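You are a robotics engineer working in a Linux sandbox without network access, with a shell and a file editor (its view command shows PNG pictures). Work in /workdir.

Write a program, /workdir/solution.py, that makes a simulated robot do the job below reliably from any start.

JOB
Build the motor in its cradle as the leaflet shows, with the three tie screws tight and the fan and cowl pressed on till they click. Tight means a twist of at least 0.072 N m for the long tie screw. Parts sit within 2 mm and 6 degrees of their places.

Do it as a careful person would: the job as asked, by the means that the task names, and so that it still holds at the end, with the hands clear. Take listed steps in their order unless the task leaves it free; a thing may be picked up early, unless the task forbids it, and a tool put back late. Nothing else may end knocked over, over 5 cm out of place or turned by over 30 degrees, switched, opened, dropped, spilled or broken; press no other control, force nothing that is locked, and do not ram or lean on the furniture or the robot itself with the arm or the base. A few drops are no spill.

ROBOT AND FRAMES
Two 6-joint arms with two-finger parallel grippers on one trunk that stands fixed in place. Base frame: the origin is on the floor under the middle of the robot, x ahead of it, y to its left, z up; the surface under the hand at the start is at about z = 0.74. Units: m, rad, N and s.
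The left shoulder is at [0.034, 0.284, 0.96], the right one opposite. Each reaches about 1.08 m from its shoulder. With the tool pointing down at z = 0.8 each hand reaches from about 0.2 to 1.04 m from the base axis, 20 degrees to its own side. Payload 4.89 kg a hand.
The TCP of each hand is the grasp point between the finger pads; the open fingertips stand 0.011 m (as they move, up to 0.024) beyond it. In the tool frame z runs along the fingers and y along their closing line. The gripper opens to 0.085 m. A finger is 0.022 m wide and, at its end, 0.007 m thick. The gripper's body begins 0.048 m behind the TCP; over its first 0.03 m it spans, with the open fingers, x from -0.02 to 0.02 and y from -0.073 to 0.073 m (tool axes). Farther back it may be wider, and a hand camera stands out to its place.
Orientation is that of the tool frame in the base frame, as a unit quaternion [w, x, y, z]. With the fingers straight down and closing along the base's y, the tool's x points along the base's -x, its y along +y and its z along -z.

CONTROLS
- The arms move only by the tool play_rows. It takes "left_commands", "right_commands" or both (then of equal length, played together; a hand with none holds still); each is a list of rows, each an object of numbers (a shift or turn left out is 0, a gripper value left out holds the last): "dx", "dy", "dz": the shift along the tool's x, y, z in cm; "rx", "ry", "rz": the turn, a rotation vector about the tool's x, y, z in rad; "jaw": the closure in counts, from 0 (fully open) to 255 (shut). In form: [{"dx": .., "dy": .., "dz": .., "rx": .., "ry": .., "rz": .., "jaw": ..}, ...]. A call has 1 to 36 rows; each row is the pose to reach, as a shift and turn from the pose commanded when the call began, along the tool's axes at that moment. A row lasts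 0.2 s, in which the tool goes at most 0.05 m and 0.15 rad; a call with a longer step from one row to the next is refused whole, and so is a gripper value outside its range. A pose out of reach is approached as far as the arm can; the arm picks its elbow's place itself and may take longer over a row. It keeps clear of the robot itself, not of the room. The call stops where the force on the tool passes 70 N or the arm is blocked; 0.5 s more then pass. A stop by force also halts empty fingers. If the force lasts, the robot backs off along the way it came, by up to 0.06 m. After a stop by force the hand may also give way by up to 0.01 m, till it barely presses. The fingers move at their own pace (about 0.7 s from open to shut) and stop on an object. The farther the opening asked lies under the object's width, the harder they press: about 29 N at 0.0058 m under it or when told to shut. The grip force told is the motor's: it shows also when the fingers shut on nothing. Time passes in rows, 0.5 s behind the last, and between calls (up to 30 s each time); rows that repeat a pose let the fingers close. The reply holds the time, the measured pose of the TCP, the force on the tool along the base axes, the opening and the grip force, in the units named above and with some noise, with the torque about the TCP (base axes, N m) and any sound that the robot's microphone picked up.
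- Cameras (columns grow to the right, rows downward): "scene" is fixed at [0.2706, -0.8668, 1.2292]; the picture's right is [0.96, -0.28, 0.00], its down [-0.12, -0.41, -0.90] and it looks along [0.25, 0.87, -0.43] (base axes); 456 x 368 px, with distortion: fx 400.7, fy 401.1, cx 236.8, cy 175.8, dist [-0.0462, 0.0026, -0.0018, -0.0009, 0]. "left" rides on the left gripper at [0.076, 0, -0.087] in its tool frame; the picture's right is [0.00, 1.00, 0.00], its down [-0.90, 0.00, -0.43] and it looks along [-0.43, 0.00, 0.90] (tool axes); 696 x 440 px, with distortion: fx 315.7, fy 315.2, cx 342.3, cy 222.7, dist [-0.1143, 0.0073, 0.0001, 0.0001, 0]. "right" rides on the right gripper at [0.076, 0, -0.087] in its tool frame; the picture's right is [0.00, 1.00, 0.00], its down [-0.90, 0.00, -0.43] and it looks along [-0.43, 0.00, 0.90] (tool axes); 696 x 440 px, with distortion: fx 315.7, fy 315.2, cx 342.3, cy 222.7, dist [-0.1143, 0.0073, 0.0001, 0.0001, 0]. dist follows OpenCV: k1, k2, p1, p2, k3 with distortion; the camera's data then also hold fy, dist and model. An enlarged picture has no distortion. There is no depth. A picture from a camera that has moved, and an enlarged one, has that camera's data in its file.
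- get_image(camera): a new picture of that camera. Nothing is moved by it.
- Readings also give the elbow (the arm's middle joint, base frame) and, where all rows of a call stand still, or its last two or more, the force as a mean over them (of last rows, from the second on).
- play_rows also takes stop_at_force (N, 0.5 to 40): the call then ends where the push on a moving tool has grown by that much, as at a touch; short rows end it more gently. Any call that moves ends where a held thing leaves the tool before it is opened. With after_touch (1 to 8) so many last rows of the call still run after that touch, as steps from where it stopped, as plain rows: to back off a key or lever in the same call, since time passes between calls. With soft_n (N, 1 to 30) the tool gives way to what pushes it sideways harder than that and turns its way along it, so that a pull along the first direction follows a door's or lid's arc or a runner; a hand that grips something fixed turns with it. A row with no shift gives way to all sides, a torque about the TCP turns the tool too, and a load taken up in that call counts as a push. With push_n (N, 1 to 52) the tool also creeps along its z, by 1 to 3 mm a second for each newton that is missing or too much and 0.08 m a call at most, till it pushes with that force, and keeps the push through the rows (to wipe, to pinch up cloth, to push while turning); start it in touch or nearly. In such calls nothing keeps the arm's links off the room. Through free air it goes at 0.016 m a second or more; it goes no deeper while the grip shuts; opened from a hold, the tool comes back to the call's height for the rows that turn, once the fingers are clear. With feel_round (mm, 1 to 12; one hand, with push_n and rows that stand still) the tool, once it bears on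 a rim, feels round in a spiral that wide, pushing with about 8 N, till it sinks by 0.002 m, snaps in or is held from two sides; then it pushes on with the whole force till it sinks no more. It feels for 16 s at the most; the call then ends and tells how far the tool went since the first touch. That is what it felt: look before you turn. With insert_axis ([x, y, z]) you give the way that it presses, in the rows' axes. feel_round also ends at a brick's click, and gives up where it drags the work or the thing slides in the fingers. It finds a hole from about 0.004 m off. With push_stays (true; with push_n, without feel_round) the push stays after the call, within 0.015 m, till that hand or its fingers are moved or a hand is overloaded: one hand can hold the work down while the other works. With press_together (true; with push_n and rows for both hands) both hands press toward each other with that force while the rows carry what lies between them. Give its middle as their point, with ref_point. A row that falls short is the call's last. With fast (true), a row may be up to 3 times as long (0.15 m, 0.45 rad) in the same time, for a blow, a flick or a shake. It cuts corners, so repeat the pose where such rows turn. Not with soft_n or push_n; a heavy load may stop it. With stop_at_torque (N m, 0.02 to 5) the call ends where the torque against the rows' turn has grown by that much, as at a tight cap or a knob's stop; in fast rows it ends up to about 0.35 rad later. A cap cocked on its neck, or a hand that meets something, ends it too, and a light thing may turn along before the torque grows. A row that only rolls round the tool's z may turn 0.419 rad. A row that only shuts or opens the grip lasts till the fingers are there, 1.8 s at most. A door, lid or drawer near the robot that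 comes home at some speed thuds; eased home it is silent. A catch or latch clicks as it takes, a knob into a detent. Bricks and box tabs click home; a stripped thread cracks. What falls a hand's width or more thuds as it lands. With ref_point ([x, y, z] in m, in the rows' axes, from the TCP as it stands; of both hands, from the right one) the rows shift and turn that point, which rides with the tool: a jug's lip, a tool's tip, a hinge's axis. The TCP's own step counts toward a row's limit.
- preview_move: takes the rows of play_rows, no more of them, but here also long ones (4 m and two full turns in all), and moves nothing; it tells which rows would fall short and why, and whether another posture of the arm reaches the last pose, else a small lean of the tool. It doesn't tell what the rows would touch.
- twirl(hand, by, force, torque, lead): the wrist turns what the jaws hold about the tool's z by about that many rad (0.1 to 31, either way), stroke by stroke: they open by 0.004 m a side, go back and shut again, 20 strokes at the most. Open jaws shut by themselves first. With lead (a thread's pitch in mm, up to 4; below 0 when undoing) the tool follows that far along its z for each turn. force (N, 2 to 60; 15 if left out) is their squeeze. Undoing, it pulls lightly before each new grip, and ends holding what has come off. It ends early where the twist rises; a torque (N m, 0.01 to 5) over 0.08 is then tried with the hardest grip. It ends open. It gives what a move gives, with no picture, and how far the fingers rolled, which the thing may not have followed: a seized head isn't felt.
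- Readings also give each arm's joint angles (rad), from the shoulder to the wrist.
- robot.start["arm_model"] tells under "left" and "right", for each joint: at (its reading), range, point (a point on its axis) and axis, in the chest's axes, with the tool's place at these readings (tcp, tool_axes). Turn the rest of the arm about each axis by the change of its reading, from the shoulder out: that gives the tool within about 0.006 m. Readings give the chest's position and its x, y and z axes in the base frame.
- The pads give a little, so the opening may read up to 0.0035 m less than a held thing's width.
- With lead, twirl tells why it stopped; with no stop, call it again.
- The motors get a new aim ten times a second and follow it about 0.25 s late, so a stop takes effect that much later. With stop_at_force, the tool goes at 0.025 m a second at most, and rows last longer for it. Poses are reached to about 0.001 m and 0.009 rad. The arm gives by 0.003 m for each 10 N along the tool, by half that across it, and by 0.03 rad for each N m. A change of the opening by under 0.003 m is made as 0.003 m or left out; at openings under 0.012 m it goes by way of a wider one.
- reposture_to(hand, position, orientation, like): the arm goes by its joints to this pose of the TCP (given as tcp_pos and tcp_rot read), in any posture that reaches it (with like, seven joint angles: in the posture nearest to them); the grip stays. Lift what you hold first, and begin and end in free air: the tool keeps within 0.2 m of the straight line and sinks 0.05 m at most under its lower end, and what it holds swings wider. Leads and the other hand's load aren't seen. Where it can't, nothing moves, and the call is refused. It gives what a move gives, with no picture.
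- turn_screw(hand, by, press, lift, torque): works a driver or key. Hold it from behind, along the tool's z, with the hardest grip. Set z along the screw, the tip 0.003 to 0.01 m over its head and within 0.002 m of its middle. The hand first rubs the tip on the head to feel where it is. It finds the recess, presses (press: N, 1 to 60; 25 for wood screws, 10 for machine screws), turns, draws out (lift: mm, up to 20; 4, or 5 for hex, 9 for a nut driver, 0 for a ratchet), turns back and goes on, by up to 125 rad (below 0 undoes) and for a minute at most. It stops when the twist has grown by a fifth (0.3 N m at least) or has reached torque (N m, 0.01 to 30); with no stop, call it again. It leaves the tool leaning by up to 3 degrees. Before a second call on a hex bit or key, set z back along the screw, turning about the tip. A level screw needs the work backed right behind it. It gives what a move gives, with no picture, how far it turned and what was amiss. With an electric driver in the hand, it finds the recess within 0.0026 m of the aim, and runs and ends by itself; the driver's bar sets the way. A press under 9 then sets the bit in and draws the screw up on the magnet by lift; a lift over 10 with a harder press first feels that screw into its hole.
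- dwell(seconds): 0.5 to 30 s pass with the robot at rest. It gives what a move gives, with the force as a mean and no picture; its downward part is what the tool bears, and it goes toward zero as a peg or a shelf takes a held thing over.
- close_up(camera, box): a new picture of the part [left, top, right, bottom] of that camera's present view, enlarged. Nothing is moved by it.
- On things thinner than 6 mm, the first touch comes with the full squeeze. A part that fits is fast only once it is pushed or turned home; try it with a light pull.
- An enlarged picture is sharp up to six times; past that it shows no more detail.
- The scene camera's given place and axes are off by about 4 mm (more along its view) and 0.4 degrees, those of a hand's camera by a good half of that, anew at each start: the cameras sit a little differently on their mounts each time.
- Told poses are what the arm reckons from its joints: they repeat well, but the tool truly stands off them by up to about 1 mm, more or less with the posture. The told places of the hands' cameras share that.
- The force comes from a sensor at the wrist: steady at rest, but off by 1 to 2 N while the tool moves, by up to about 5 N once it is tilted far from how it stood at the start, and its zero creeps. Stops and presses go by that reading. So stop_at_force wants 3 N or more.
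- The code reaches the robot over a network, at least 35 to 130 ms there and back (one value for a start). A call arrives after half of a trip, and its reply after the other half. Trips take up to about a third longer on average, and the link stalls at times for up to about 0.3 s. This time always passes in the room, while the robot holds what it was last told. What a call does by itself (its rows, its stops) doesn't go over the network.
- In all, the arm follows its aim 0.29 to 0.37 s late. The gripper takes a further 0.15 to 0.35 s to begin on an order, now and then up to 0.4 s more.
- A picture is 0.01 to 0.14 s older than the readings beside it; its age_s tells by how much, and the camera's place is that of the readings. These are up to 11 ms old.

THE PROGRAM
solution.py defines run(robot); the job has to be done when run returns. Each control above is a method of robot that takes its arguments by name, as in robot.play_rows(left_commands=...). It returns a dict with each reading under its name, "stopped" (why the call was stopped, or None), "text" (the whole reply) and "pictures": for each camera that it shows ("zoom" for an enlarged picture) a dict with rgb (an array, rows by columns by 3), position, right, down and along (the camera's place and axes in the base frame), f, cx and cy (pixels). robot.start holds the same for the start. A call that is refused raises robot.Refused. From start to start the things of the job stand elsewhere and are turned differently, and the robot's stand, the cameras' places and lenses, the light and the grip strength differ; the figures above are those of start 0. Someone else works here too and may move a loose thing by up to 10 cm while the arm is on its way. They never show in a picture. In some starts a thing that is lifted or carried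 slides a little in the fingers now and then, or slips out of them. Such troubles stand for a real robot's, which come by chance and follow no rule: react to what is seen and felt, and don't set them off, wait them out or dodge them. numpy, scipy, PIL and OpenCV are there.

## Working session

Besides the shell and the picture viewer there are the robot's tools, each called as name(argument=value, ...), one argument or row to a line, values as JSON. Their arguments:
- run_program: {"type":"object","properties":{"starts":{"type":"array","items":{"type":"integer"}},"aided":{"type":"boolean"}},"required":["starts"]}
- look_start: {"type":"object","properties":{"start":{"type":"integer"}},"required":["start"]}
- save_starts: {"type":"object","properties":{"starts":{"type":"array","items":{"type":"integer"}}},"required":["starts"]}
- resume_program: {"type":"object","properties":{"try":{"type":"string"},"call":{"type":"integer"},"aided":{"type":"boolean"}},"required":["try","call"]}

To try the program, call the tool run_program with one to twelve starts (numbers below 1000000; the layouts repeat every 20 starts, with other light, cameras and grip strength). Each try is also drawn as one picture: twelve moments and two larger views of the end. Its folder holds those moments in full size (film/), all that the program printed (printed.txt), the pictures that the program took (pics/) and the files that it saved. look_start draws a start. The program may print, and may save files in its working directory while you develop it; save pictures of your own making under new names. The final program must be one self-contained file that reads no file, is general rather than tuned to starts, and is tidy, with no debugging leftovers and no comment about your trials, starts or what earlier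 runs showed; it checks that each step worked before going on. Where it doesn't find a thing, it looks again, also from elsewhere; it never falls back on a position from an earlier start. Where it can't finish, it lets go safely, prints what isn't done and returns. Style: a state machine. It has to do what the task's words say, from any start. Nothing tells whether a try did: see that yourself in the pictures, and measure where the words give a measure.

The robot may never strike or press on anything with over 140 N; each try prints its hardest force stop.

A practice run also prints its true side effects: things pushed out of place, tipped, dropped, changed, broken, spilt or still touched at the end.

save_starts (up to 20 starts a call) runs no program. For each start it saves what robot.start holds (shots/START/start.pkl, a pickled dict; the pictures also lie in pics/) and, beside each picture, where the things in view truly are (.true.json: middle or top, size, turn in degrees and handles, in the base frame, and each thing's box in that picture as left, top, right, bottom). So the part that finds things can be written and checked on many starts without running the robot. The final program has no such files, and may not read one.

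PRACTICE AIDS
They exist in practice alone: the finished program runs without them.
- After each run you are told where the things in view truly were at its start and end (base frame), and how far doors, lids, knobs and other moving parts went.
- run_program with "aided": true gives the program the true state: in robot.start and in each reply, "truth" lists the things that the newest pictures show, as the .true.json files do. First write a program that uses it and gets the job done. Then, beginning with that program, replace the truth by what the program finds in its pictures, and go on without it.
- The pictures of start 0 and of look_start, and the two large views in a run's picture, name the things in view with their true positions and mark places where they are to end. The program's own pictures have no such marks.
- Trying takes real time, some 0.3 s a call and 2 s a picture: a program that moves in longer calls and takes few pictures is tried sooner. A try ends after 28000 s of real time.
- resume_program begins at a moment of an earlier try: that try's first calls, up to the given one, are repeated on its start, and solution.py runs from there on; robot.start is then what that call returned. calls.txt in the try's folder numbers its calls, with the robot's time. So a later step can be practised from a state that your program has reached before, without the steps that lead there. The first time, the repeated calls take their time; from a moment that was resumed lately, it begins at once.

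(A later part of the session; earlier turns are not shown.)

```bash
cd /workdir && ls && wc -l src/*.py && cat src/a_head.py src/b_shape.py
```

```text
dev
log.txt
pics
runs
shots
solution.py
src
start0
v
   99 src/a_head.py
  133 src/b_shape.py
   65 src/b_table.py
  425 src/c_vision.py
  148 src/d_arm.py
  118 src/e_bench.py
  743 src/f_task.py
 1731 total
"""Builds the small motor in its cradle as the leaflet shows.

The hand cameras find every part by fitting its edges.  A state machine takes
the parts in the leaflet's order; each step looks again before it grips, checks
the part in the fingers, sets it by feel and checks the result in a picture.
"""
import re
from itertools import product

import cv2
import numpy as np
from scipy.spatial.transform import Rotation

MM = 1e-3
DEG = np.pi / 180
UP = np.array([0.0, 0.0, 1.0])
DOWN = np.diag([-1.0, 1.0, -1.0])             # tool axes with the fingers straight down
TABLE = 0.74                                  # the table's height as told; calibration refines it
FINEST = 7.5 / MM                             # pixels to the metre that a picture is enlarged to at most
WORK_AREA = np.array([[0.15, -0.6], [0.76, 0.6]])


# ------------------------------------------------------------------ geometry

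def turn(vector):
    return Rotation.from_rotvec(vector).as_matrix()


def turn_vector(matrix):
    return Rotation.from_matrix(matrix).as_rotvec()


def yawed(angle):
    return turn(UP * angle)


def wrap(angle, period=2 * np.pi):
    return (angle + period / 2) % period - period / 2


def unit(vector):
    return vector / np.maximum(np.linalg.norm(vector, axis=-1, keepdims=True), 1e-12)


def norm(vector):
    return float(np.linalg.norm(vector))


class Pose:
    """A place p and axes R."""

    def __init__(self, p=(0, 0, 0), R=None):
        self.p = np.array(p, float)
        self.R = np.eye(3) if R is None else np.array(R, float)

    def __mul__(self, other):
        return Pose(self.at(other.p), self.R @ other.R)

    def inverse(self):
        return Pose(-self.R.T @ self.p, self.R.T)

    def at(self, points):
        return np.asarray(points, float) @ self.R.T + self.p

    def local(self, points):
        return (np.asarray(points, float) - self.p) @ self.R

    def moved(self, shift):
        return Pose(self.p + shift, self.R)

    def raised(self, height):
        return self.moved(UP * height)

    @property
    def yaw(self):
        return float(np.arctan2(self.R[1, 0], self.R[0, 0]))

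    @property
    def tilt(self):
        return float(np.arccos(np.clip(self.R[2, 2], -1, 1)))


def swing(start, end):
    """The shortest turn from one direction to another."""
    axis = np.cross(start, end)
    return turn(unit(axis) * np.arctan2(norm(axis), start @ end))


def swung(pose, pivot, axis):
    """The pose, swung about a point of its own till its z runs along an axis."""
    axes = swing(pose.R[:, 2], axis) @ pose.R
    return Pose(pose.at(pivot) - axes @ pivot, axes)


def arch(heights):
    """The lowest curve over the heights that bends only downward."""
    places = np.arange(len(heights))
    return np.max([np.interp(places, [a, b], heights[[a, b]], 0, 0) for a in places for b in places[a:]], axis=0)


# -------------------------------------------------------------------- shapes

class Shape:
    """The edges and solids of a thing, given in mm about its axis, z up from its foot.

    Its first top rings show from above.  It looks the same after a turn by period degrees (0: by any turn).
    It waits on the table, or in a stand: a shape whose own foot is sunk below the thing's.
    With lobes, its rings swell by these shares twice and four times a turn.
    A fit of it can be trusted from the score sure on.  A reversible one is the same upside down.
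    """

    def __init__(self, name, radius=0, height=0, top=0, period=0, stand=None, sunk=0, lobes=(0, 0), sure=0.4,
                 reversible=False):
        self.sure, self.reversible = sure, reversible
        self.name, self.radius, self.height, self.lobes = name, radius * MM, height * MM, lobes
        self.top, self.period, self.stand, self.sunk = top, period * DEG, stand, sunk * MM
        self.middle, self.slender = UP * self.height / 2, height > 3 * radius
        self.rings, self.lines, self.walls, self.tubes, self.boxes = [], [], [], [], []

    @staticmethod
    def spots(at):
        """The axis itself, or the places (distance, first angle, count) evenly round it."""
        if at is None:
            return [(0.0, 0.0)]
        distance, first, count = at
        angles = first * DEG + np.arange(count) * 2 * np.pi / count
        return list(zip(distance * np.cos(angles), distance * np.sin(angles)))

    def ring(self, *radius_heights, at=None, arc=(0, 360)):
        for radius, z in radius_heights:
            for x, y in self.spots(at):
                phase = np.arctan2(y, x)
                self.rings.append((x * MM, y * MM, radius * MM, z * MM, phase + arc[0] * DEG, phase + arc[1] * DEG))
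        return self

    def line(self, *corners, count=1):
        """A chain of straight edges, repeated count times round the axis."""
        for k in range(count):
            chain = np.array(corners, float) * MM @ yawed(2 * np.pi * k / count).T
            self.lines += zip(chain[:-1], chain[1:])
        return self

    def tube(self, inner, outer, foot, top, at=None, wall=True):
        """A solid that hides what is behind it; with wall, its contour is an edge."""
        for x, y in self.spots(at):
            self.tubes.append(np.array([x, y, inner, outer, foot, top]) * MM)
            if wall:
                self.wall((outer, foot), (outer, top), at=(np.hypot(x, y), np.arctan2(y, x) / DEG, 1))
        return self

    def wall(self, lower, upper, at=None):
        for x, y in self.spots(at):
            self.walls.append(np.array([x, y, *lower, *upper]) * MM)
        return self

    def box(self, low, high, count=1):
        for k in range(count):
            self.boxes.append((np.array(low) * MM, np.array(high) * MM, yawed(2 * np.pi * k / count)))
        return self

    def hull(self, pose):
        """Points that span the thing at a pose."""
        return pose.at([[x, y, z] for x, y in self.spots((self.radius, 0, 12))
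                        for z in np.linspace(0, self.height, 2 + int(self.height / 0.03))])

    def resting(self, axes):
        """How high its middle is over a level that it rests on with these axes."""
        up = axes[2]
        return -min(up @ ([x, y, z] - self.middle) - outer * norm(up[:2])
                    for x, y, _, outer, *ends in self.tubes for z in ends)

    def turns(self, pose):
        """The pose with every yaw that needs a try of its own."""
        count = max(1, round(self.period / (3 * DEG)))
        return [Pose(pose.p, pose.R @ yawed(self.period * (k - count // 2) / count)) for k in range(count)]

    def rim(self, angles):
        swell = 1 + self.lobes[0] * np.cos(2 * angles) + self.lobes[1] * np.cos(4 * angles)
        return np.column_stack([swell * np.cos(angles), swell * np.sin(angles), 0 * angles])

    def edges(self, eye, spacing):
        """Points along all edges as seen from eye, their directions and their edges' numbers."""
        points, tangents = [], []
        for x, y, radius, z, first, last in self.rings:
            count = int((last - first) * max(radius / spacing, 2.6))
            angles = first + (np.arange(count) + 0.5) / count * (last - first)
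            rim = self.rim(angles)
            points.append(radius * rim + [x, y, z])
            tangents.append(unit(self.rim(angles + 1e-3) - rim))
        lines = list(self.lines)
        for x, y, r0, z0, r1, z1 in self.walls:
            away = np.hypot(eye[0] - x, eye[1] - y)
            graze = (r0 + (eye[2] - z0) * (r1 - r0) / (z1 - z0)) / max(away, 1e-6)
            for side in (-1, 1) if abs(graze) < 0.8 else ():
                angle = np.arctan2(eye[1] - y, eye[0] - x) + side * np.arccos(graze)
                cos, sin = np.cos(angle), np.sin(angle)
                lines.append((np.array([x + r0 * cos, y + r0 * sin, z0]), np.array([x + r1 * cos, y + r1 * sin, z1])))
        for start, end in lines:
            seen = norm(np.cross(end - start, unit(start - eye)))
            count = max(1, int(seen / spacing))
            points.append(start + np.outer((np.arange(count) + 0.5) / count, end - start))
            tangents.append(np.tile(unit(end - start), (count, 1)))
        tags = np.repeat(np.arange(len(points)), [len(p) for p in points])
        return np.vstack(points), np.vstack(tangents), tags

    def hides(self, points, eye, skin=0.35 * MM):
        """Which points have one of the solids between themselves and the eye."""
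        ray = unit(eye - points) + 1e-9
        flat = np.sum(ray[:, :2] ** 2, 1)
        hidden = np.zeros(len(points), bool)

        def within(offset, radius):
            middle = -np.sum(offset * ray[:, :2], 1) / flat
            half = np.sqrt(np.maximum(middle ** 2 - (np.sum(offset ** 2, 1) - radius ** 2) / flat, 0))
            return middle - half, middle + half

        for x, y, inner, outer, foot, top in self.tubes:
            low, high = (foot + skin - points[:, 2]) / ray[:, 2], (top - skin - points[:, 2]) / ray[:, 2]
            enter, leave = within(points[:, :2] - [x, y], outer - skin)
            enter = np.maximum(np.maximum(enter, np.minimum(low, high)), 0)
            leave = np.minimum(leave, np.maximum(low, high))
            depth = np.maximum(leave - enter, 0)
            if inner:
                first, last = within(points[:, :2] - [x, y], inner + skin)
                depth -= np.maximum(np.minimum(leave, last) - np.maximum(enter, first), 0)
            hidden |= depth > skin
        for low, high, axes in self.boxes:
            start, way = points @ axes, ray @ axes + 1e-9
            a, b = (low + skin - start) / way, (high - skin - start) / way
            hidden |= np.maximum(a, b).min(1) - np.maximum(np.minimum(a, b).max(1), 0) > skin
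        return hidden
```

```bash
cd /workdir && cat src/b_table.py
```

```text
BOSSES, PINS = (38, 0, 3), (38, 60, 3)        # where the screws and the cradle's pins stand

PLATE = (Shape("cradle's plate", 80, 6)
         .box((-56, -61, 0), (56, 61, 6)).tube(0, 5, 6, 10, at=(69, 48, 2)).tube(0, 5, 6, 10, at=(69, 132, 2)))
STAND = Shape("rotor stand", 26, 42).box((-17, -17, 0), (17, 17, 42)).box((-15, -29, 0), (15, 29, 4))
RACK = Shape("screw rack", 22, 36).box((-13, -13, 0), (13, 13, 36)).box((-12, -25, 0), (12, 25, 4))
HOLDER = (Shape("screwdriver holder", 19, 74, sure=0.3)
          .ring((4.2, 74)).line((13, -11, 74), (13, 11, 74), count=4)
          .box((-13, -13, 0), (13, 13, 74)).box((-12, -25, 0), (12, 25, 4)))
CRADLE = (Shape("cradle", 46, 46, top=2, period=120, stand=PLATE)
          .ring((45.7, 33.4), (26.25, 33.6)).tube(26, 46, 6, 34)
          .ring((3.15, 43.3), (1, 45.7), at=PINS).tube(0, 3.15, 34, 43.3, at=PINS))
FLANGE = (Shape("flange", 46, 24, top=4, period=120)
          .ring((45.55, 9.8), (30.35, 14), (14.05, 22), (5.5, 15), (16.1, 21.8), (6.48, 16), (13.05, 21), (29.2, 12.8))
          .ring((46, 4.5), (32.05, 10.3))
          .ring((5.85, 23.8), (4.8, 24), (2.6, 21.7), at=BOSSES).ring((3.65, 9.6), at=PINS)
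          .tube(5.5, 46, 4, 10).tube(29.2, 32, 10, 13.8, wall=False).tube(5.5, 16.4, 10, 16, wall=False)
          .tube(13.1, 16.4, 10, 22).tube(3.6, 6.1, 10, 24, at=BOSSES))
BEARING = (Shape("bearing", 13, 8, top=3, reversible=True)
           .ring((12.5, 8), (10.92, 8), (7.18, 8), (5.6, 8), (12.94, 0.4)).tube(5.1, 13, 0, 8))
STATOR = (Shape("stator", 29, 66, top=2, reversible=True)
          .ring((25.85, 65.6), (28.8, 65), (29, 61.2), (29, 0.1), (26.2, 60.5), (29, 4.8), (25.85, 0.4))
          .tube(26, 29, 0, 66).tube(16, 26, 12, 54, wall=False))
ROTOR = (Shape("rotor", 15.5, 130, top=2, stand=STAND, sunk=5, sure=0.3)
         .ring((13.6, 75.5), (14.5, 74), (14.6, 71.5), (3.2, 130), (4.45, 128.3), (4.5, 123.6), (6.8, 88.5))
         .ring((15.3, 45), (14, 41.5), (3.8, 0.3)).tube(0, 4, 0.3, 30).tube(0, 5, 30, 41.5)
         .tube(0, 15.4, 45, 70).tube(0, 14.3, 41.5, 75.5, wall=False).tube(0, 7, 75.5, 88.5)
         .tube(0, 4.95, 88.5, 97.5).tube(0, 4.5, 97.5, 128.3))
SHIELD = (Shape("end shield", 44, 37, top=4, period=120)
          .ring((5.45, 36.8), (22.76, 30.05), (24.67, 30.05), (17.0, 36.7), (25.7, 29))
          .ring((2.56, 25.4), at=BOSSES).ring((5.88, 26), at=BOSSES, arc=(-47, 47))
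          .line((42, 4.3, 26), (21.8, 23.2, 26), count=3).line((42, -4.3, 26), (21.8, -23.2, 26), count=3)
          .tube(5.4, 17.2, 26, 37).tube(22.7, 25.8, 26, 29.6, wall=False).tube(5.4, 32, 20, 26, wall=False)
          .tube(2.6, 6, 0, 26, at=BOSSES).box((20, -13, 20), (33, 13, 26), count=3))
SCREW = (Shape("tie screw", 4.5, 67, top=2, stand=RACK, sunk=3, sure=0.3)
         .ring((3.25, 67), (4.35, 65.9), (4.4, 62.5), (2.2, 0.4)).tube(0, 4.4, 62.5, 66.5).tube(0, 2.4, 0.4, 62.5))
SEAL = (Shape("seal", 10, 9, top=3, reversible=True)
        .ring((10, 8.15), (9.2, 9), (5.46, 9), (4.64, 8.15), (10, 0.8), (4.64, 0.85)).tube(4.7, 10, 0, 9))
FAN = (Shape("fan", 23, 13, top=3, period=45)
       .ring((22.96, 1.8), (8, 12.85), (4.63, 13)).tube(4.7, 8, 0, 13, wall=False).tube(4.7, 23, 0, 1.8, wall=False)
       .line((8, 0.8, 12), (22.8, 0.8, 12), (22.8, -0.8, 12), (8, -0.8, 12), count=8)
       .box((8, -0.8, 0), (22.8, 0.8, 12), count=8))
COWL = (Shape("cowl", 29, 40, top=4, period=45)
        .ring((23.96, 40), (20.88, 39.9), (19.14, 39.9), (15.87, 39.9), (14.13, 39.9), (10.85, 39.9), (29, 0))
        .line((6, 0.8, 39.9), (24, 0.8, 39.9), count=8).line((6, -0.8, 39.9), (24, -0.8, 39.9), count=8)
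        .tube(0, 29, 0, 36).tube(0, 27, 36, 39.9, wall=False))
DRIVER = (Shape("screwdriver", 17, 206, top=1, period=180, stand=HOLDER, sunk=2, lobes=(0.027, -0.045),
                sure=0.35)
          .ring((15.8, 200), (15.8, 190), (12, 128), (12.3, 108))
          .tube(0, 2.9, 8, 100).tube(0, 11.3, 102, 135, wall=False).tube(0, 15, 135, 204, wall=False))


def fingertip_reach(opening):
    """How far the fingertips stand beyond the TCP."""
    return float(np.interp(opening / MM, [0, 10, 18, 28, 38, 52, 65, 85],
                           [23.9, 24.0, 24.1, 23.6, 22.5, 20.2, 17.3, 10.7])) * MM


def fingers(opening):
    """The two fingers in the tool frame, a little larger than they are."""
    inner, tip = opening / 2 / MM - 0.5, fingertip_reach(opening) / MM + 1
    return (Shape("fingers").box((-12, inner, tip - 39), (12, inner + 9, tip), count=2)
            .box((-12, inner, tip - 39), (12, inner + 16, tip - 6), count=2)
            .box((-21, inner, -60), (21, 74, tip - 38), count=2))
```

```bash
cd /workdir && cat src/c_vision.py
```

```text
# -------------------------------------------------------------------- vision

def brightness_slopes(image):
    return [cv2.Sobel(image, cv2.CV_32F, *way, scale=1 / 8) for way in ((1, 0), (0, 1))]


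def hidden(points, eye, solids):
    """Which points are behind one of the solids."""
    behind = np.zeros(len(points), bool)
    for shape, pose in solids:
        behind |= shape.hides(pose.local(points), pose.local(eye))
    return behind


class View:
    """An undistorted picture with its camera's pose and its brightness slopes."""

    def __init__(self, picture, mount=None, tint=None):
        rgb = np.ascontiguousarray(picture["rgb"])
        self.f, self.cx, self.cy = picture["f"], picture["cx"], picture["cy"]
        axes = np.column_stack([picture["right"], picture["down"], picture["along"]])
        self.told = Pose(picture["position"], Rotation.from_matrix(axes).as_matrix())
        self.camera = self.told * mount if mount else self.told
        self.image = cv2.GaussianBlur(rgb.astype(np.float32), (0, 0), 1.1)
        self.size = np.array(rgb.shape[1::-1])
        self.dx, self.dy = brightness_slopes(self.image)
        self.grain = max(0.35, float(np.percentile(np.linalg.norm(self.dx, axis=2), 30)) * 1.3)
        self.tint, self.maps, self.blockers = tint, None, []

    def edge_maps(self):
        if self.maps is None:
            self.maps = direction_maps(self.dx / self.grain, self.dy / self.grain)
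        return self.maps

    def pixels(self):
        return np.stack(np.meshgrid(*(np.arange(float(size)) for size in self.size)), -1)

    def table_colour(self):
        grid = np.stack(np.meshgrid(*np.linspace(*WORK_AREA, 60).T, [TABLE]), -1).reshape(-1, 3)
        uv = self.project(grid)
        return np.median(self.read(self.image, uv[self.inside(uv)]), axis=0)

    def strangeness(self, uv):
        """How far the colours of pixels are from the table's, in light or shade; from 1 on it counts."""
        shade = np.log((self.read(self.image, uv) + 8) / (self.tint + 8))
        return np.maximum(np.std(shade, axis=-1) / 0.065, -shade.mean(-1) / 0.9)

    def bare(self, uv):
        return self.strangeness(uv) < 1.4

    def shows(self, uv, solids):
        """Which pixels one of the solids covers."""
        return hidden(self.camera.p + self.rays(uv).reshape(-1, 3), self.camera.p, solids).reshape(uv.shape[:-1])

    def covered(self, solids, margin):
        """A mask of the solids, with a margin of that many pixels."""
        mask = np.uint8(self.shows(self.pixels()[::2, ::2], solids))
        return cv2.resize(cv2.dilate(mask, np.ones((margin + 1,) * 2, np.uint8)), tuple(self.size)) > 0

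    def marked(self, solids, margin):
        """A picture that is 1 on unknown things, -1 on the bare table and 0 on the known solids."""
        strange = np.clip(2 * self.strangeness(self.pixels()) - 2, -1, 1)
        return np.float32(strange * ~self.covered(solids + self.blockers, margin))

    def project(self, points):
        local = self.camera.local(points)
        depth = np.maximum(local[..., 2:], 1e-3)
        return local[..., :2] / depth * self.f + [self.cx, self.cy]

    def rays(self, uv):
        flat = (np.asarray(uv, float) - [self.cx, self.cy]) / self.f
        return np.concatenate([flat, np.ones_like(flat[..., :1])], -1) @ self.camera.R.T

    def on_level(self, uv, level):
        rays = self.rays(uv)
        return self.camera.p + rays * (level - self.camera.p[2]) / np.minimum(rays[..., 2:], -0.05)

    def inside(self, uv, margin=3):
        return np.all((uv >= margin) & (uv < self.size - margin), axis=-1)

    def scale(self, point):
        """Pixels to the metre at a point."""
        return self.f / max(self.camera.local(point)[2], 0.02)

    @staticmethod
    def read(image, uv):
        uv = np.asarray(uv, np.float32)
        flat = uv.reshape(-1, 2)
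        padded = np.pad(flat, ((0, -len(flat) % 1024), (0, 0))).reshape(-1, 1024, 2)
        values = cv2.remap(image, padded, None, cv2.INTER_LINEAR, borderMode=cv2.BORDER_REPLICATE)
        return values.reshape(-1, *image.shape[2:])[:len(flat)].reshape(*uv.shape[:-1], *image.shape[2:])

    def slopes(self, uv, normal):
        """The slopes of the colours across and along an edge, in units of the grain."""
        dx, dy = self.read(self.dx, uv), self.read(self.dy, uv)
        nx, ny = normal[..., :1], normal[..., 1:]
        return (dx * nx + dy * ny) / self.grain, (dy * nx - dx * ny) / self.grain


class Outline:
    """The edge points of a shape that a view shows, with their normals in the picture."""

    def __init__(self, view, shape, pose, blockers=(), spacing=5):
        eye = view.camera.p
        points, tangents, self.tags = shape.edges(pose.local(eye), spacing / view.scale(pose.at(shape.middle)))
        world = pose.at(points)
        uv = view.project(world)
        along = view.project(world + tangents @ pose.R.T * 1e-4) - uv
        keep = view.inside(uv) & ~shape.hides(points, pose.local(eye))
        keep &= ~hidden(world, eye, [*blockers, *view.blockers])
        along = unit(along[keep])
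        self.points, self.uv, self.tags = points[keep], uv[keep], self.tags[keep]
        self.normal = np.column_stack([-along[:, 1], along[:, 0]])


def edge_worth(across, along):
    """Between 0 and 1: how much the slopes look like an edge of the wanted direction."""
    across, along = np.sum(across ** 2, axis=-1), np.sum(along ** 2, axis=-1)
    return np.maximum(across - 3 * along, 0) / (across + along + 12)


def nearest_edges(view, uv, normal, reach):
    """For each point the offset of the best edge within reach along its normal, and its weight."""
    steps = np.arange(-np.ceil(reach) - 1, np.ceil(reach) + 1.5, 0.5 if reach < 5 else 1.0)
    tangent = np.column_stack([normal[:, 1], -normal[:, 0]])
    line = uv[:, None] + steps[:, None] * normal[:, None]
    band = line[None] + np.array([-1.5, 0, 1.5])[:, None, None, None] * tangent[None, :, None]
    across, along = (slope.mean(0) for slope in view.slopes(band, normal[None, :, None]))
    strength, worth = np.linalg.norm(across, axis=-1), edge_worth(across, along)
    before, here, after = strength[:, :-2], strength[:, 1:-1], strength[:, 2:]
    merit = (here > before) * (here >= after) * worth[:, 1:-1] * here ** 0.3
    merit *= np.exp(-(steps[1:-1] / reach) ** 2 * 1.5)
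    rows, best = np.arange(len(uv)), merit.argmax(1)
    before, here, after = before[rows, best], here[rows, best], after[rows, best]
    between = 0.5 * (after - before) / np.maximum(2 * here - before - after, 1e-6)
    offset = steps[1:-1][best] + np.clip(between, -0.5, 0.5) * (steps[1] - steps[0])
    return offset, worth[rows, best + 1] * (merit[rows, best] > 0)


def edge_equations(view, outline, pose, reach):
    """Weighted equations of the edge offsets, in shifts and turns of the thing."""
    world = pose.at(outline.points)
    offset, weight = nearest_edges(view, view.project(world), outline.normal, reach)
    local = view.camera.local(world)
    gain = np.column_stack([outline.normal, -np.sum(outline.normal * local[:, :2], 1) / local[:, 2]])
    outward = gain @ view.camera.R.T
    weight = weight / (1 + (offset / max(0.4 * reach, 0.8)) ** 2) ** 2
    return np.hstack([outward, np.cross(world - pose.p, outward)]), offset * local[:, 2] / view.f, weight


def direction_maps(dx, dy, count=12):
    """For each of count directions, a picture of how well thin edges of that normal show."""
    xx, xy, yy = np.sum(dx * dx, 2), np.sum(dx * dy, 2), np.sum(dy * dy, 2)
    whole, maps = xx + yy, []
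    for angle in np.arange(count) * np.pi / count:
        cos, sin = np.float32(np.cos(angle)), np.float32(np.sin(angle))
        across = cos * cos * xx + 2 * cos * sin * xy + sin * sin * yy
        around = cv2.blur(across, (7, 7))
        maps.append(np.maximum(4 * across - 3 * whole, 0) / (0.7 * whole + 0.6 * around + 12))
    return np.array(maps)


def slide_scores(maps, uv, normal, reach):
    """The mean edge worth of an outline for each shift within reach (columns, rows)."""
    reach = np.asarray(reach, int)
    bins = np.round(np.arctan2(normal[:, 1], normal[:, 0]) / np.pi * len(maps)).astype(int) % len(maps)
    scores = np.zeros(2 * reach[::-1] + 1, np.float32)
    size = np.array(maps.shape[:0:-1])
    for point, k in zip(np.round(uv).astype(int), bins):
        low, high = np.maximum(point - reach, 0), np.minimum(point + reach + 1, size)
        if np.all(high > low):
            a, b = low - point + reach, high - point + reach
            scores[a[1]:b[1], a[0]:b[0]] += maps[k, low[1]:high[1], low[0]:high[0]]
    return scores / max(len(uv), 1)


def peaks(scores, count, apart):
    """The best local maxima as (score, column, row)."""
    rows, columns = np.nonzero(scores >= cv2.dilate(scores, np.ones((2 * apart + 1,) * 2, np.uint8)))
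    order = np.argsort(-scores[rows, columns])[:count]
    return [(float(scores[rows[k], columns[k]]), columns[k], rows[k]) for k in order]


class Fit:
    """A pose measured in a view: how well its edges show, and how firmly they fix the pose."""

    def __init__(self, pose, score=0.0, firmness=None):
        self.pose, self.score = pose, score
        self.firmness = np.zeros((6, 6)) if firmness is None else firmness


def slack(shift, angles, axes=np.eye(3), lever=(0, 0, 0)):
    """How far a pose may be off: mm along the axes, degrees about them round a pivot lever behind its foot."""
    effect = np.block([[axes, np.cross(axes.T, lever).T], [np.zeros((3, 3)), axes]])
    return effect @ np.diag(np.r_[np.multiply(shift, MM), np.multiply(angles, DEG)] ** 2) @ effect.T


def refine(views, shape, guess, spread, blockers=(), reaches=(6, 4, 3, 2, 1.5)):
    """Pulls a shape onto the edges near it in some views, as far as the slack in spread lets it."""
    pose, prior = guess, np.linalg.inv(spread)
    for reach in reaches:
        outlines = [Outline(view, shape, pose, blockers) for view in views]
        if min(len(outline.uv) for outline in outlines) < 12:
            return Fit(pose)
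        equations = [edge_equations(view, outline, pose, reach) for view, outline in zip(views, outlines)]
        effect, offset, weight = map(np.concatenate, zip(*equations))
        weight = weight * min(1.0, 60 / len(weight)) / (0.15 * MM) ** 2
        firmness = effect.T @ (effect * weight[:, None])
        away = np.r_[pose.p - guess.p, turn_vector(pose.R @ guess.R.T)]
        step = np.linalg.solve(firmness + prior, effect.T @ (offset * weight) - prior @ away)
        pose = Pose(pose.p + step[:3], turn(step[3:]) @ pose.R)
    edges = [nearest_edges(view, view.project(pose.at(outline.points)), outline.normal, 2)
             for view, outline in zip(views, outlines)]
    return Fit(pose, min(np.mean(worth * np.exp(-(offset / 1.3) ** 2)) for offset, worth in edges), firmness)


def match(view, shape, guess, spread, blockers=(), reach=4 * MM, variants=None, tries=3):
    """The best fit of a shape within reach of a guess, or of any variant of the guess."""
    found = []
    for start in variants or [guess]:
        outline = Outline(view, shape, start, blockers, spacing=7)
        if len(outline.uv) < 10:
            continue
        middle = start.at(outline.points.mean(0))
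        pixels = int(min(reach * view.scale(middle), 150)) + 1
        scores = slide_scores(view.edge_maps(), outline.uv, outline.normal, (pixels, pixels))
        slope = (view.project(middle + np.eye(3) * 1e-4) - view.project(middle)).T / 1e-4
        loose = spread[:3, :3] @ slope.T
        for score, column, row in peaks(cv2.GaussianBlur(scores, (0, 0), 1.0), tries, 3):
            shift = loose @ np.linalg.solve(slope @ loose, [column - pixels, row - pixels])
            found.append((score, start.moved(shift)))
    found.sort(key=lambda item: -item[0])
    fits = [refine([view], shape, pose, spread, blockers) for _, pose in found[:tries]]
    return max(fits, key=lambda fit: fit.score, default=Fit(guess))


def solve_mount(views, fits, start):
    """How the camera truly sits on its hand, and where the thing is that all views show."""
    spread = np.array([2.5 * MM, 2.5 * MM, 5 * MM] + [0.005] * 3 + [0.01, 0.01, 1 * MM] + [0.002, 0.002, 0.2])
    wobble = np.diag(np.square([0.25 * MM] * 3 + [0.002] * 3))
    matrix, pull = np.diag(1 / spread ** 2), np.zeros(12)
    for view, fit in zip(views, fits):
        pose = view.told * view.camera.inverse() * fit.pose
        axes, lever = view.told.R, np.cross(np.eye(3), pose.p - view.told.p).T
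        effect = np.hstack([-np.block([[axes, lever @ axes], [np.zeros((3, 3)), axes]]), np.eye(6)])
        weight = np.linalg.inv(np.linalg.inv(fit.firmness + np.eye(6)) + wobble)
        matrix += effect.T @ weight @ effect
        pull += effect.T @ weight @ np.r_[pose.p - start.p, turn_vector(pose.R @ start.R.T)]
    found = np.linalg.solve(matrix, pull)
    return Pose(found[:3], turn(found[3:6])), Pose(start.p + found[6:9], yawed(start.yaw + found[11]))


def calibrated(views, shape, start):
    """The camera's mount and the pose of a thing on the table; and how many of the views agree with them."""
    mount, pose = Pose(), start
    for depths, reach in ((range(-12, 13, 3), 12 * MM), ((-2, 0, 2), 3 * MM)):
        fits = []
        for view in views:
            view.camera = view.told * mount
            variants = [pose.moved(unit(pose.p - view.camera.p) * depth * MM) for depth in depths]
            fits.append(match(view, shape, pose, slack((3, 3, 3), (0.3, 0.3, 3)), (), reach, variants, tries=5))
        sure = [k for k, fit in enumerate(fits) if fit.score > 0.5]
        mount, pose = solve_mount([views[k] for k in sure], [fits[k] for k in sure], Pose(start.p, pose.R))
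    return mount, pose, len(sure)


def standing(shape, pose):
    """The stand of a thing that waits at a pose, as a list of solids."""
    return [(shape.stand, Pose(pose.p - UP * shape.sunk))] if shape.stand else []


def apartness(view, shape, pose):
    """Two shares: how well the thing covers the table, and how much bare table is round it."""
    solids = [(shape, pose)] + standing(shape, pose)
    corners = view.project(np.vstack([solid.hull(place) for solid, place in solids]))
    pitch = (shape.stand or shape).radius / 14 * view.scale(pose.p)
    uv = np.stack(np.meshgrid(*(np.arange(a - 7 * pitch, b + 7 * pitch, pitch)
                                for a, b in zip(corners.min(0), corners.max(0)))), -1)
    away = cv2.distanceTransform(np.uint8(~view.shows(uv, solids)), cv2.DIST_L2, 3)
    seen, bare = view.inside(uv) & ~view.shows(uv, view.blockers), view.bare(uv)
    body, halo = away == 0, (away > 2.5) & (away < 4.5)
    return np.sum(body & seen & ~bare) / max(body.sum(), 1), np.mean(bare[halo & seen].tolist() or [0])


def sightings(view, shape, table, count=4):
    """Fits of a waiting thing at the places of a view where its top rings show best."""
    level = table + shape.sunk
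    corners = view.on_level([[0, 0], [view.size[0], 0], view.size, [0, view.size[1]]], level + shape.rings[0][3])
    low, high = np.maximum(corners[:, :2].min(0), WORK_AREA[0]), np.minimum(corners[:, :2].max(0), WORK_AREA[1])
    if np.any(high - low < 20 * MM):
        return []
    pitch = max(np.sqrt(np.prod(high - low)) / 500, min(shape.radius / 10, 1.25 * MM))
    grid = np.stack(np.meshgrid(*(np.arange(a, b, pitch) for a, b in zip(low, high))), -1)
    scores, planes = 0, {}
    for _, _, radius, z, _, _ in shape.rings[:shape.top]:
        key = round(z / (2 * MM))
        if key not in planes:
            flat = view.read(view.image, view.project(np.dstack([grid, np.full(grid.shape[:2], level + z)])))
            planes[key] = direction_maps(*brightness_slopes(flat / view.grain))
        angles = np.arange(24) * np.pi / 12
        normal, half = np.column_stack([np.cos(angles), np.sin(angles)]), np.array(grid.shape[1::-1]) // 2
        scores = scores + slide_scores(planes[key], half + normal * radius / pitch, normal, half)
    fits = []
    for _, column, row in peaks(cv2.GaussianBlur(scores, (0, 0), 0.7), count, 6):
        guess = Pose([*(low + pitch * np.array([column, row])), level])
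        fits.append(match(view, shape, guess, slack((2, 2, 0.5), (0.1, 0.1, 3)), standing(shape, guess),
                          reach=3 * MM, variants=shape.turns(guess), tries=2))
    return fits


def changes(before, after, table):
    """How much each pixel of a view differs from an earlier view from the same place; from 1 on it counts."""
    uv, near = after.pixels(), np.ones((3, 3), np.uint8)
    new = np.log(after.image + 30)
    old = np.log(before.read(before.image, before.project(after.on_level(uv, table + 30 * MM))) + 30)
    old += np.median(new - old, axis=(0, 1))
    light = np.maximum(new - cv2.dilate(old, near), cv2.erode(old, near) - new).max(-1)
    change = np.maximum(np.std(new - old, axis=-1) / 0.03, light / 0.12)
    return change * (after.strangeness(uv) > 0.6) * ~after.covered(after.blockers, 8)


def patches(change, count=4):
    """The weightiest connected parts of a change, each as a mask."""
    total, labels = cv2.connectedComponents(cv2.dilate(np.uint8(change > 1), np.ones((5, 5), np.uint8)))
    weights = np.bincount(labels.ravel(), np.clip(change - 1, 0, 1.5).ravel())
    return [(labels == k) & (change > 1) for k in np.argsort(-weights)[:count] if weights[k] > 20]


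def overlap(view, shape, pose, patch, blockers):
    """The share that a patch and the part of a thing that shows have in common."""
    uv = view.pixels()[::5, ::5]
    body, patch = view.shows(uv, [(shape, pose)]), patch[::5, ::5]
    points = view.camera.p + view.rays(uv[body]) * view.camera.local(pose.at(shape.middle))[2]
    body[body] = patch[body] | ~hidden(points, view.camera.p, blockers)
    return np.sum(body & patch) / max(np.sum(body | patch), 1)


def hunt(view, shape, patch, levels, blockers, count=6):
    """The likeliest poses of a thing that rests in any way on one of the levels, where the view shows a patch."""
    middle = np.argwhere(patch).mean(0)[::-1]
    shrink = min(80 / max(shape.height, 2 * shape.radius) / view.scale(view.on_level(middle, levels[0])), 1)
    small, weight = (cv2.resize(image, None, fx=shrink, fy=shrink, interpolation=cv2.INTER_AREA)
                     for image in (view.image, np.float32(patch)))
    maps = direction_maps(*brightness_slopes(cv2.GaussianBlur(small, (0, 0), 0.8) / view.grain))
    maps = np.array([cv2.GaussianBlur(one, (0, 0), 0.8) for one in maps])
    maps *= 0.3 + 0.7 * cv2.dilate(weight, np.ones((5, 5), np.uint8))
    found, total, reach = [], 1500, np.array([36, 36])
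    for level, k in product(levels, range(total // (1 + shape.reversible))):
        axes = yawed(2.4 * k) @ turn([0, np.arccos(1 - (2 * k + 1) / total), 0])
        height = level + shape.resting(axes)
        outline = Outline(view, shape, Pose(view.on_level(middle, height) - axes @ shape.middle, axes), (), 4 / shrink)
        scores = slide_scores(maps, (outline.uv + 0.5) * shrink - 0.5, outline.normal, reach)
        shift = (cv2.minMaxLoc(scores)[3] - reach) / shrink
        found.append(Fit(Pose(view.on_level(middle + shift, height) - axes @ shape.middle, axes),
                         scores.max() * np.sqrt(len(outline.uv))))
    found = sorted(found, key=lambda fit: -fit.score)[:200]
    found.sort(key=lambda fit: -fit.score * overlap(view, shape, fit.pose, patch, blockers))
    fits = []
    while found and len(fits) < count:
        guess = found[0].pose
        found = [fit for fit in found
                 if fit.pose.R[:, 2] @ guess.R[:, 2] < np.cos(12 * DEG) or norm(fit.pose.p - guess.p) > 20 * MM]
        spread = slack((3, 3, 3), (5, 5, 5), lever=-guess.R @ shape.middle)
        fit = match(view, shape, guess, spread, blockers, 3 * MM, shape.turns(guess), tries=2)
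        fits.append(refine([view], shape, fit.pose, spread, blockers))
        fits[-1].score *= np.sqrt(overlap(view, shape, fits[-1].pose, patch, blockers))
    return [fit.pose for fit in sorted(fits, key=lambda fit: -fit.score)[:4]]


def lying(marks, shape, levels, floor):
    """The pose of a slender thing, at about one of the levels, whose silhouette is most like what some views mark.

    marks: views, each with a picture that is 1 on the thing, -1 beside it and 0 where that can't be told.
    floor: tells for points how high the things under them are.
    The pose is bred from many guesses, each a middle and an axis.
    """
    heights = np.r_[-0.04, np.linspace(0.01, 0.98, 48), 1.04] * shape.height
    radii = np.array([max([tube[3] for tube in shape.tubes if tube[4] < z < tube[5]] + [2 * MM]) for z in heights])
    along, across = heights - shape.height / 2, np.outer(radii, [-1.15, -0.8, -0.4, 0, 0.4, 0.8, 1.15])
    balance, weights = np.average(along, weights=radii ** 2), np.outer(radii / radii.sum(), [-1, 1, 1, 1, 1, 1, -1]) / 7
    across[:, [0, -1]] += [-1.2 * MM, 1.2 * MM]                  # the outermost samples are to fall beside it,
    weights[[0, -1]] = -0.005                                    # and the first and last ones beyond its ends

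    def worth(middles, axes):
        spines = middles[:, None] + along[:, None] * axes[:, None]
        sunk = floor(spines[:, 2::5]) + radii[2::5] - spines[:, 2::5, 2]
        total = -np.abs(sunk.max(1)) / 0.15
        for view, mark in marks:
            sides = np.cross(axes, unit(middles - view.camera.p))
            points = spines[:, :, None] + across[..., None] * unit(sides)[:, None, None]
            alike = np.sum(view.read(np.pad(mark[1:-1, 1:-1], 1), view.project(points)) * weights, axis=(1, 2))
            total += alike * np.linalg.norm(sides, axis=1) / len(marks)
        return total

    chance, count = np.random.default_rng(0), 6000
    axes = unit(chance.normal(size=(count, 3)) * [1, 1, 0.2])
    spots = np.vstack([view.on_level(chance.choice(np.argwhere(mark >= mark.max()), 200)[:, ::-1], level)
                       for view, mark in marks for level in levels])
    middles = np.resize(spots, (count, 3)) + UP * chance.uniform(0, 1.3 * shape.radius, (count, 1))
    middles += axes * chance.uniform(-0.4, 0.4, (count, 1)) * shape.height
    for spread in np.geomspace(0.1, 0.003, 24):
        best = np.tile(np.argsort((middles + axes * balance)[:, 2] / 0.4 - worth(middles, axes))[:40], 25)
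        steps = chance.normal(size=(3, len(best), 3)) * spread * (np.arange(len(best)) >= 40)[:, None]
        middles = middles[best] + (steps[0] * 0.3 + axes[best] * steps[1, :, :1]) * shape.height
        axes = unit(axes[best] + steps[2]) * np.where(np.arange(len(best)) < 850, 1, -1)[:, None]
    pose = Pose(middles[0], yawed(np.arctan2(axes[0, 1], axes[0, 0])) @ turn([0, np.arccos(axes[0, 2]), 0]))
    return Fit(pose * Pose(-shape.middle), worth(middles[:1], axes[:1])[0])


def confirmed(first, second, shape, pose, blockers):
    """The best fit in two views of a thing that the first of them shows as if at a pose."""
    ray = unit(pose.at(shape.middle) - first.camera.p)
    hinge = unit(np.cross(ray, pose.R[:, 2]))
    variants = [swung(pose, shape.middle, turn(hinge * angle * DEG) @ pose.R[:, 2]).moved(ray * depth * MM)
                for angle in range(-18, 19, 3) for depth in range(-16, 17, 8)]
    spread = slack((1, 1, 5), (3, 3, 3), swing(UP, -ray), -pose.R @ shape.middle)
    fit = match(second, shape, pose, spread, blockers, 3 * MM, variants, tries=4)
    return refine([first, second], shape, fit.pose, spread, blockers, (10, 8, 6, 4, 3, 2))


def corners(mask):
    """The pixels at the corners of the box round a mask."""
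    return np.array([[x, y] for x in (columns.min(), columns.max()) for y in (rows.min(), rows.max())])
```

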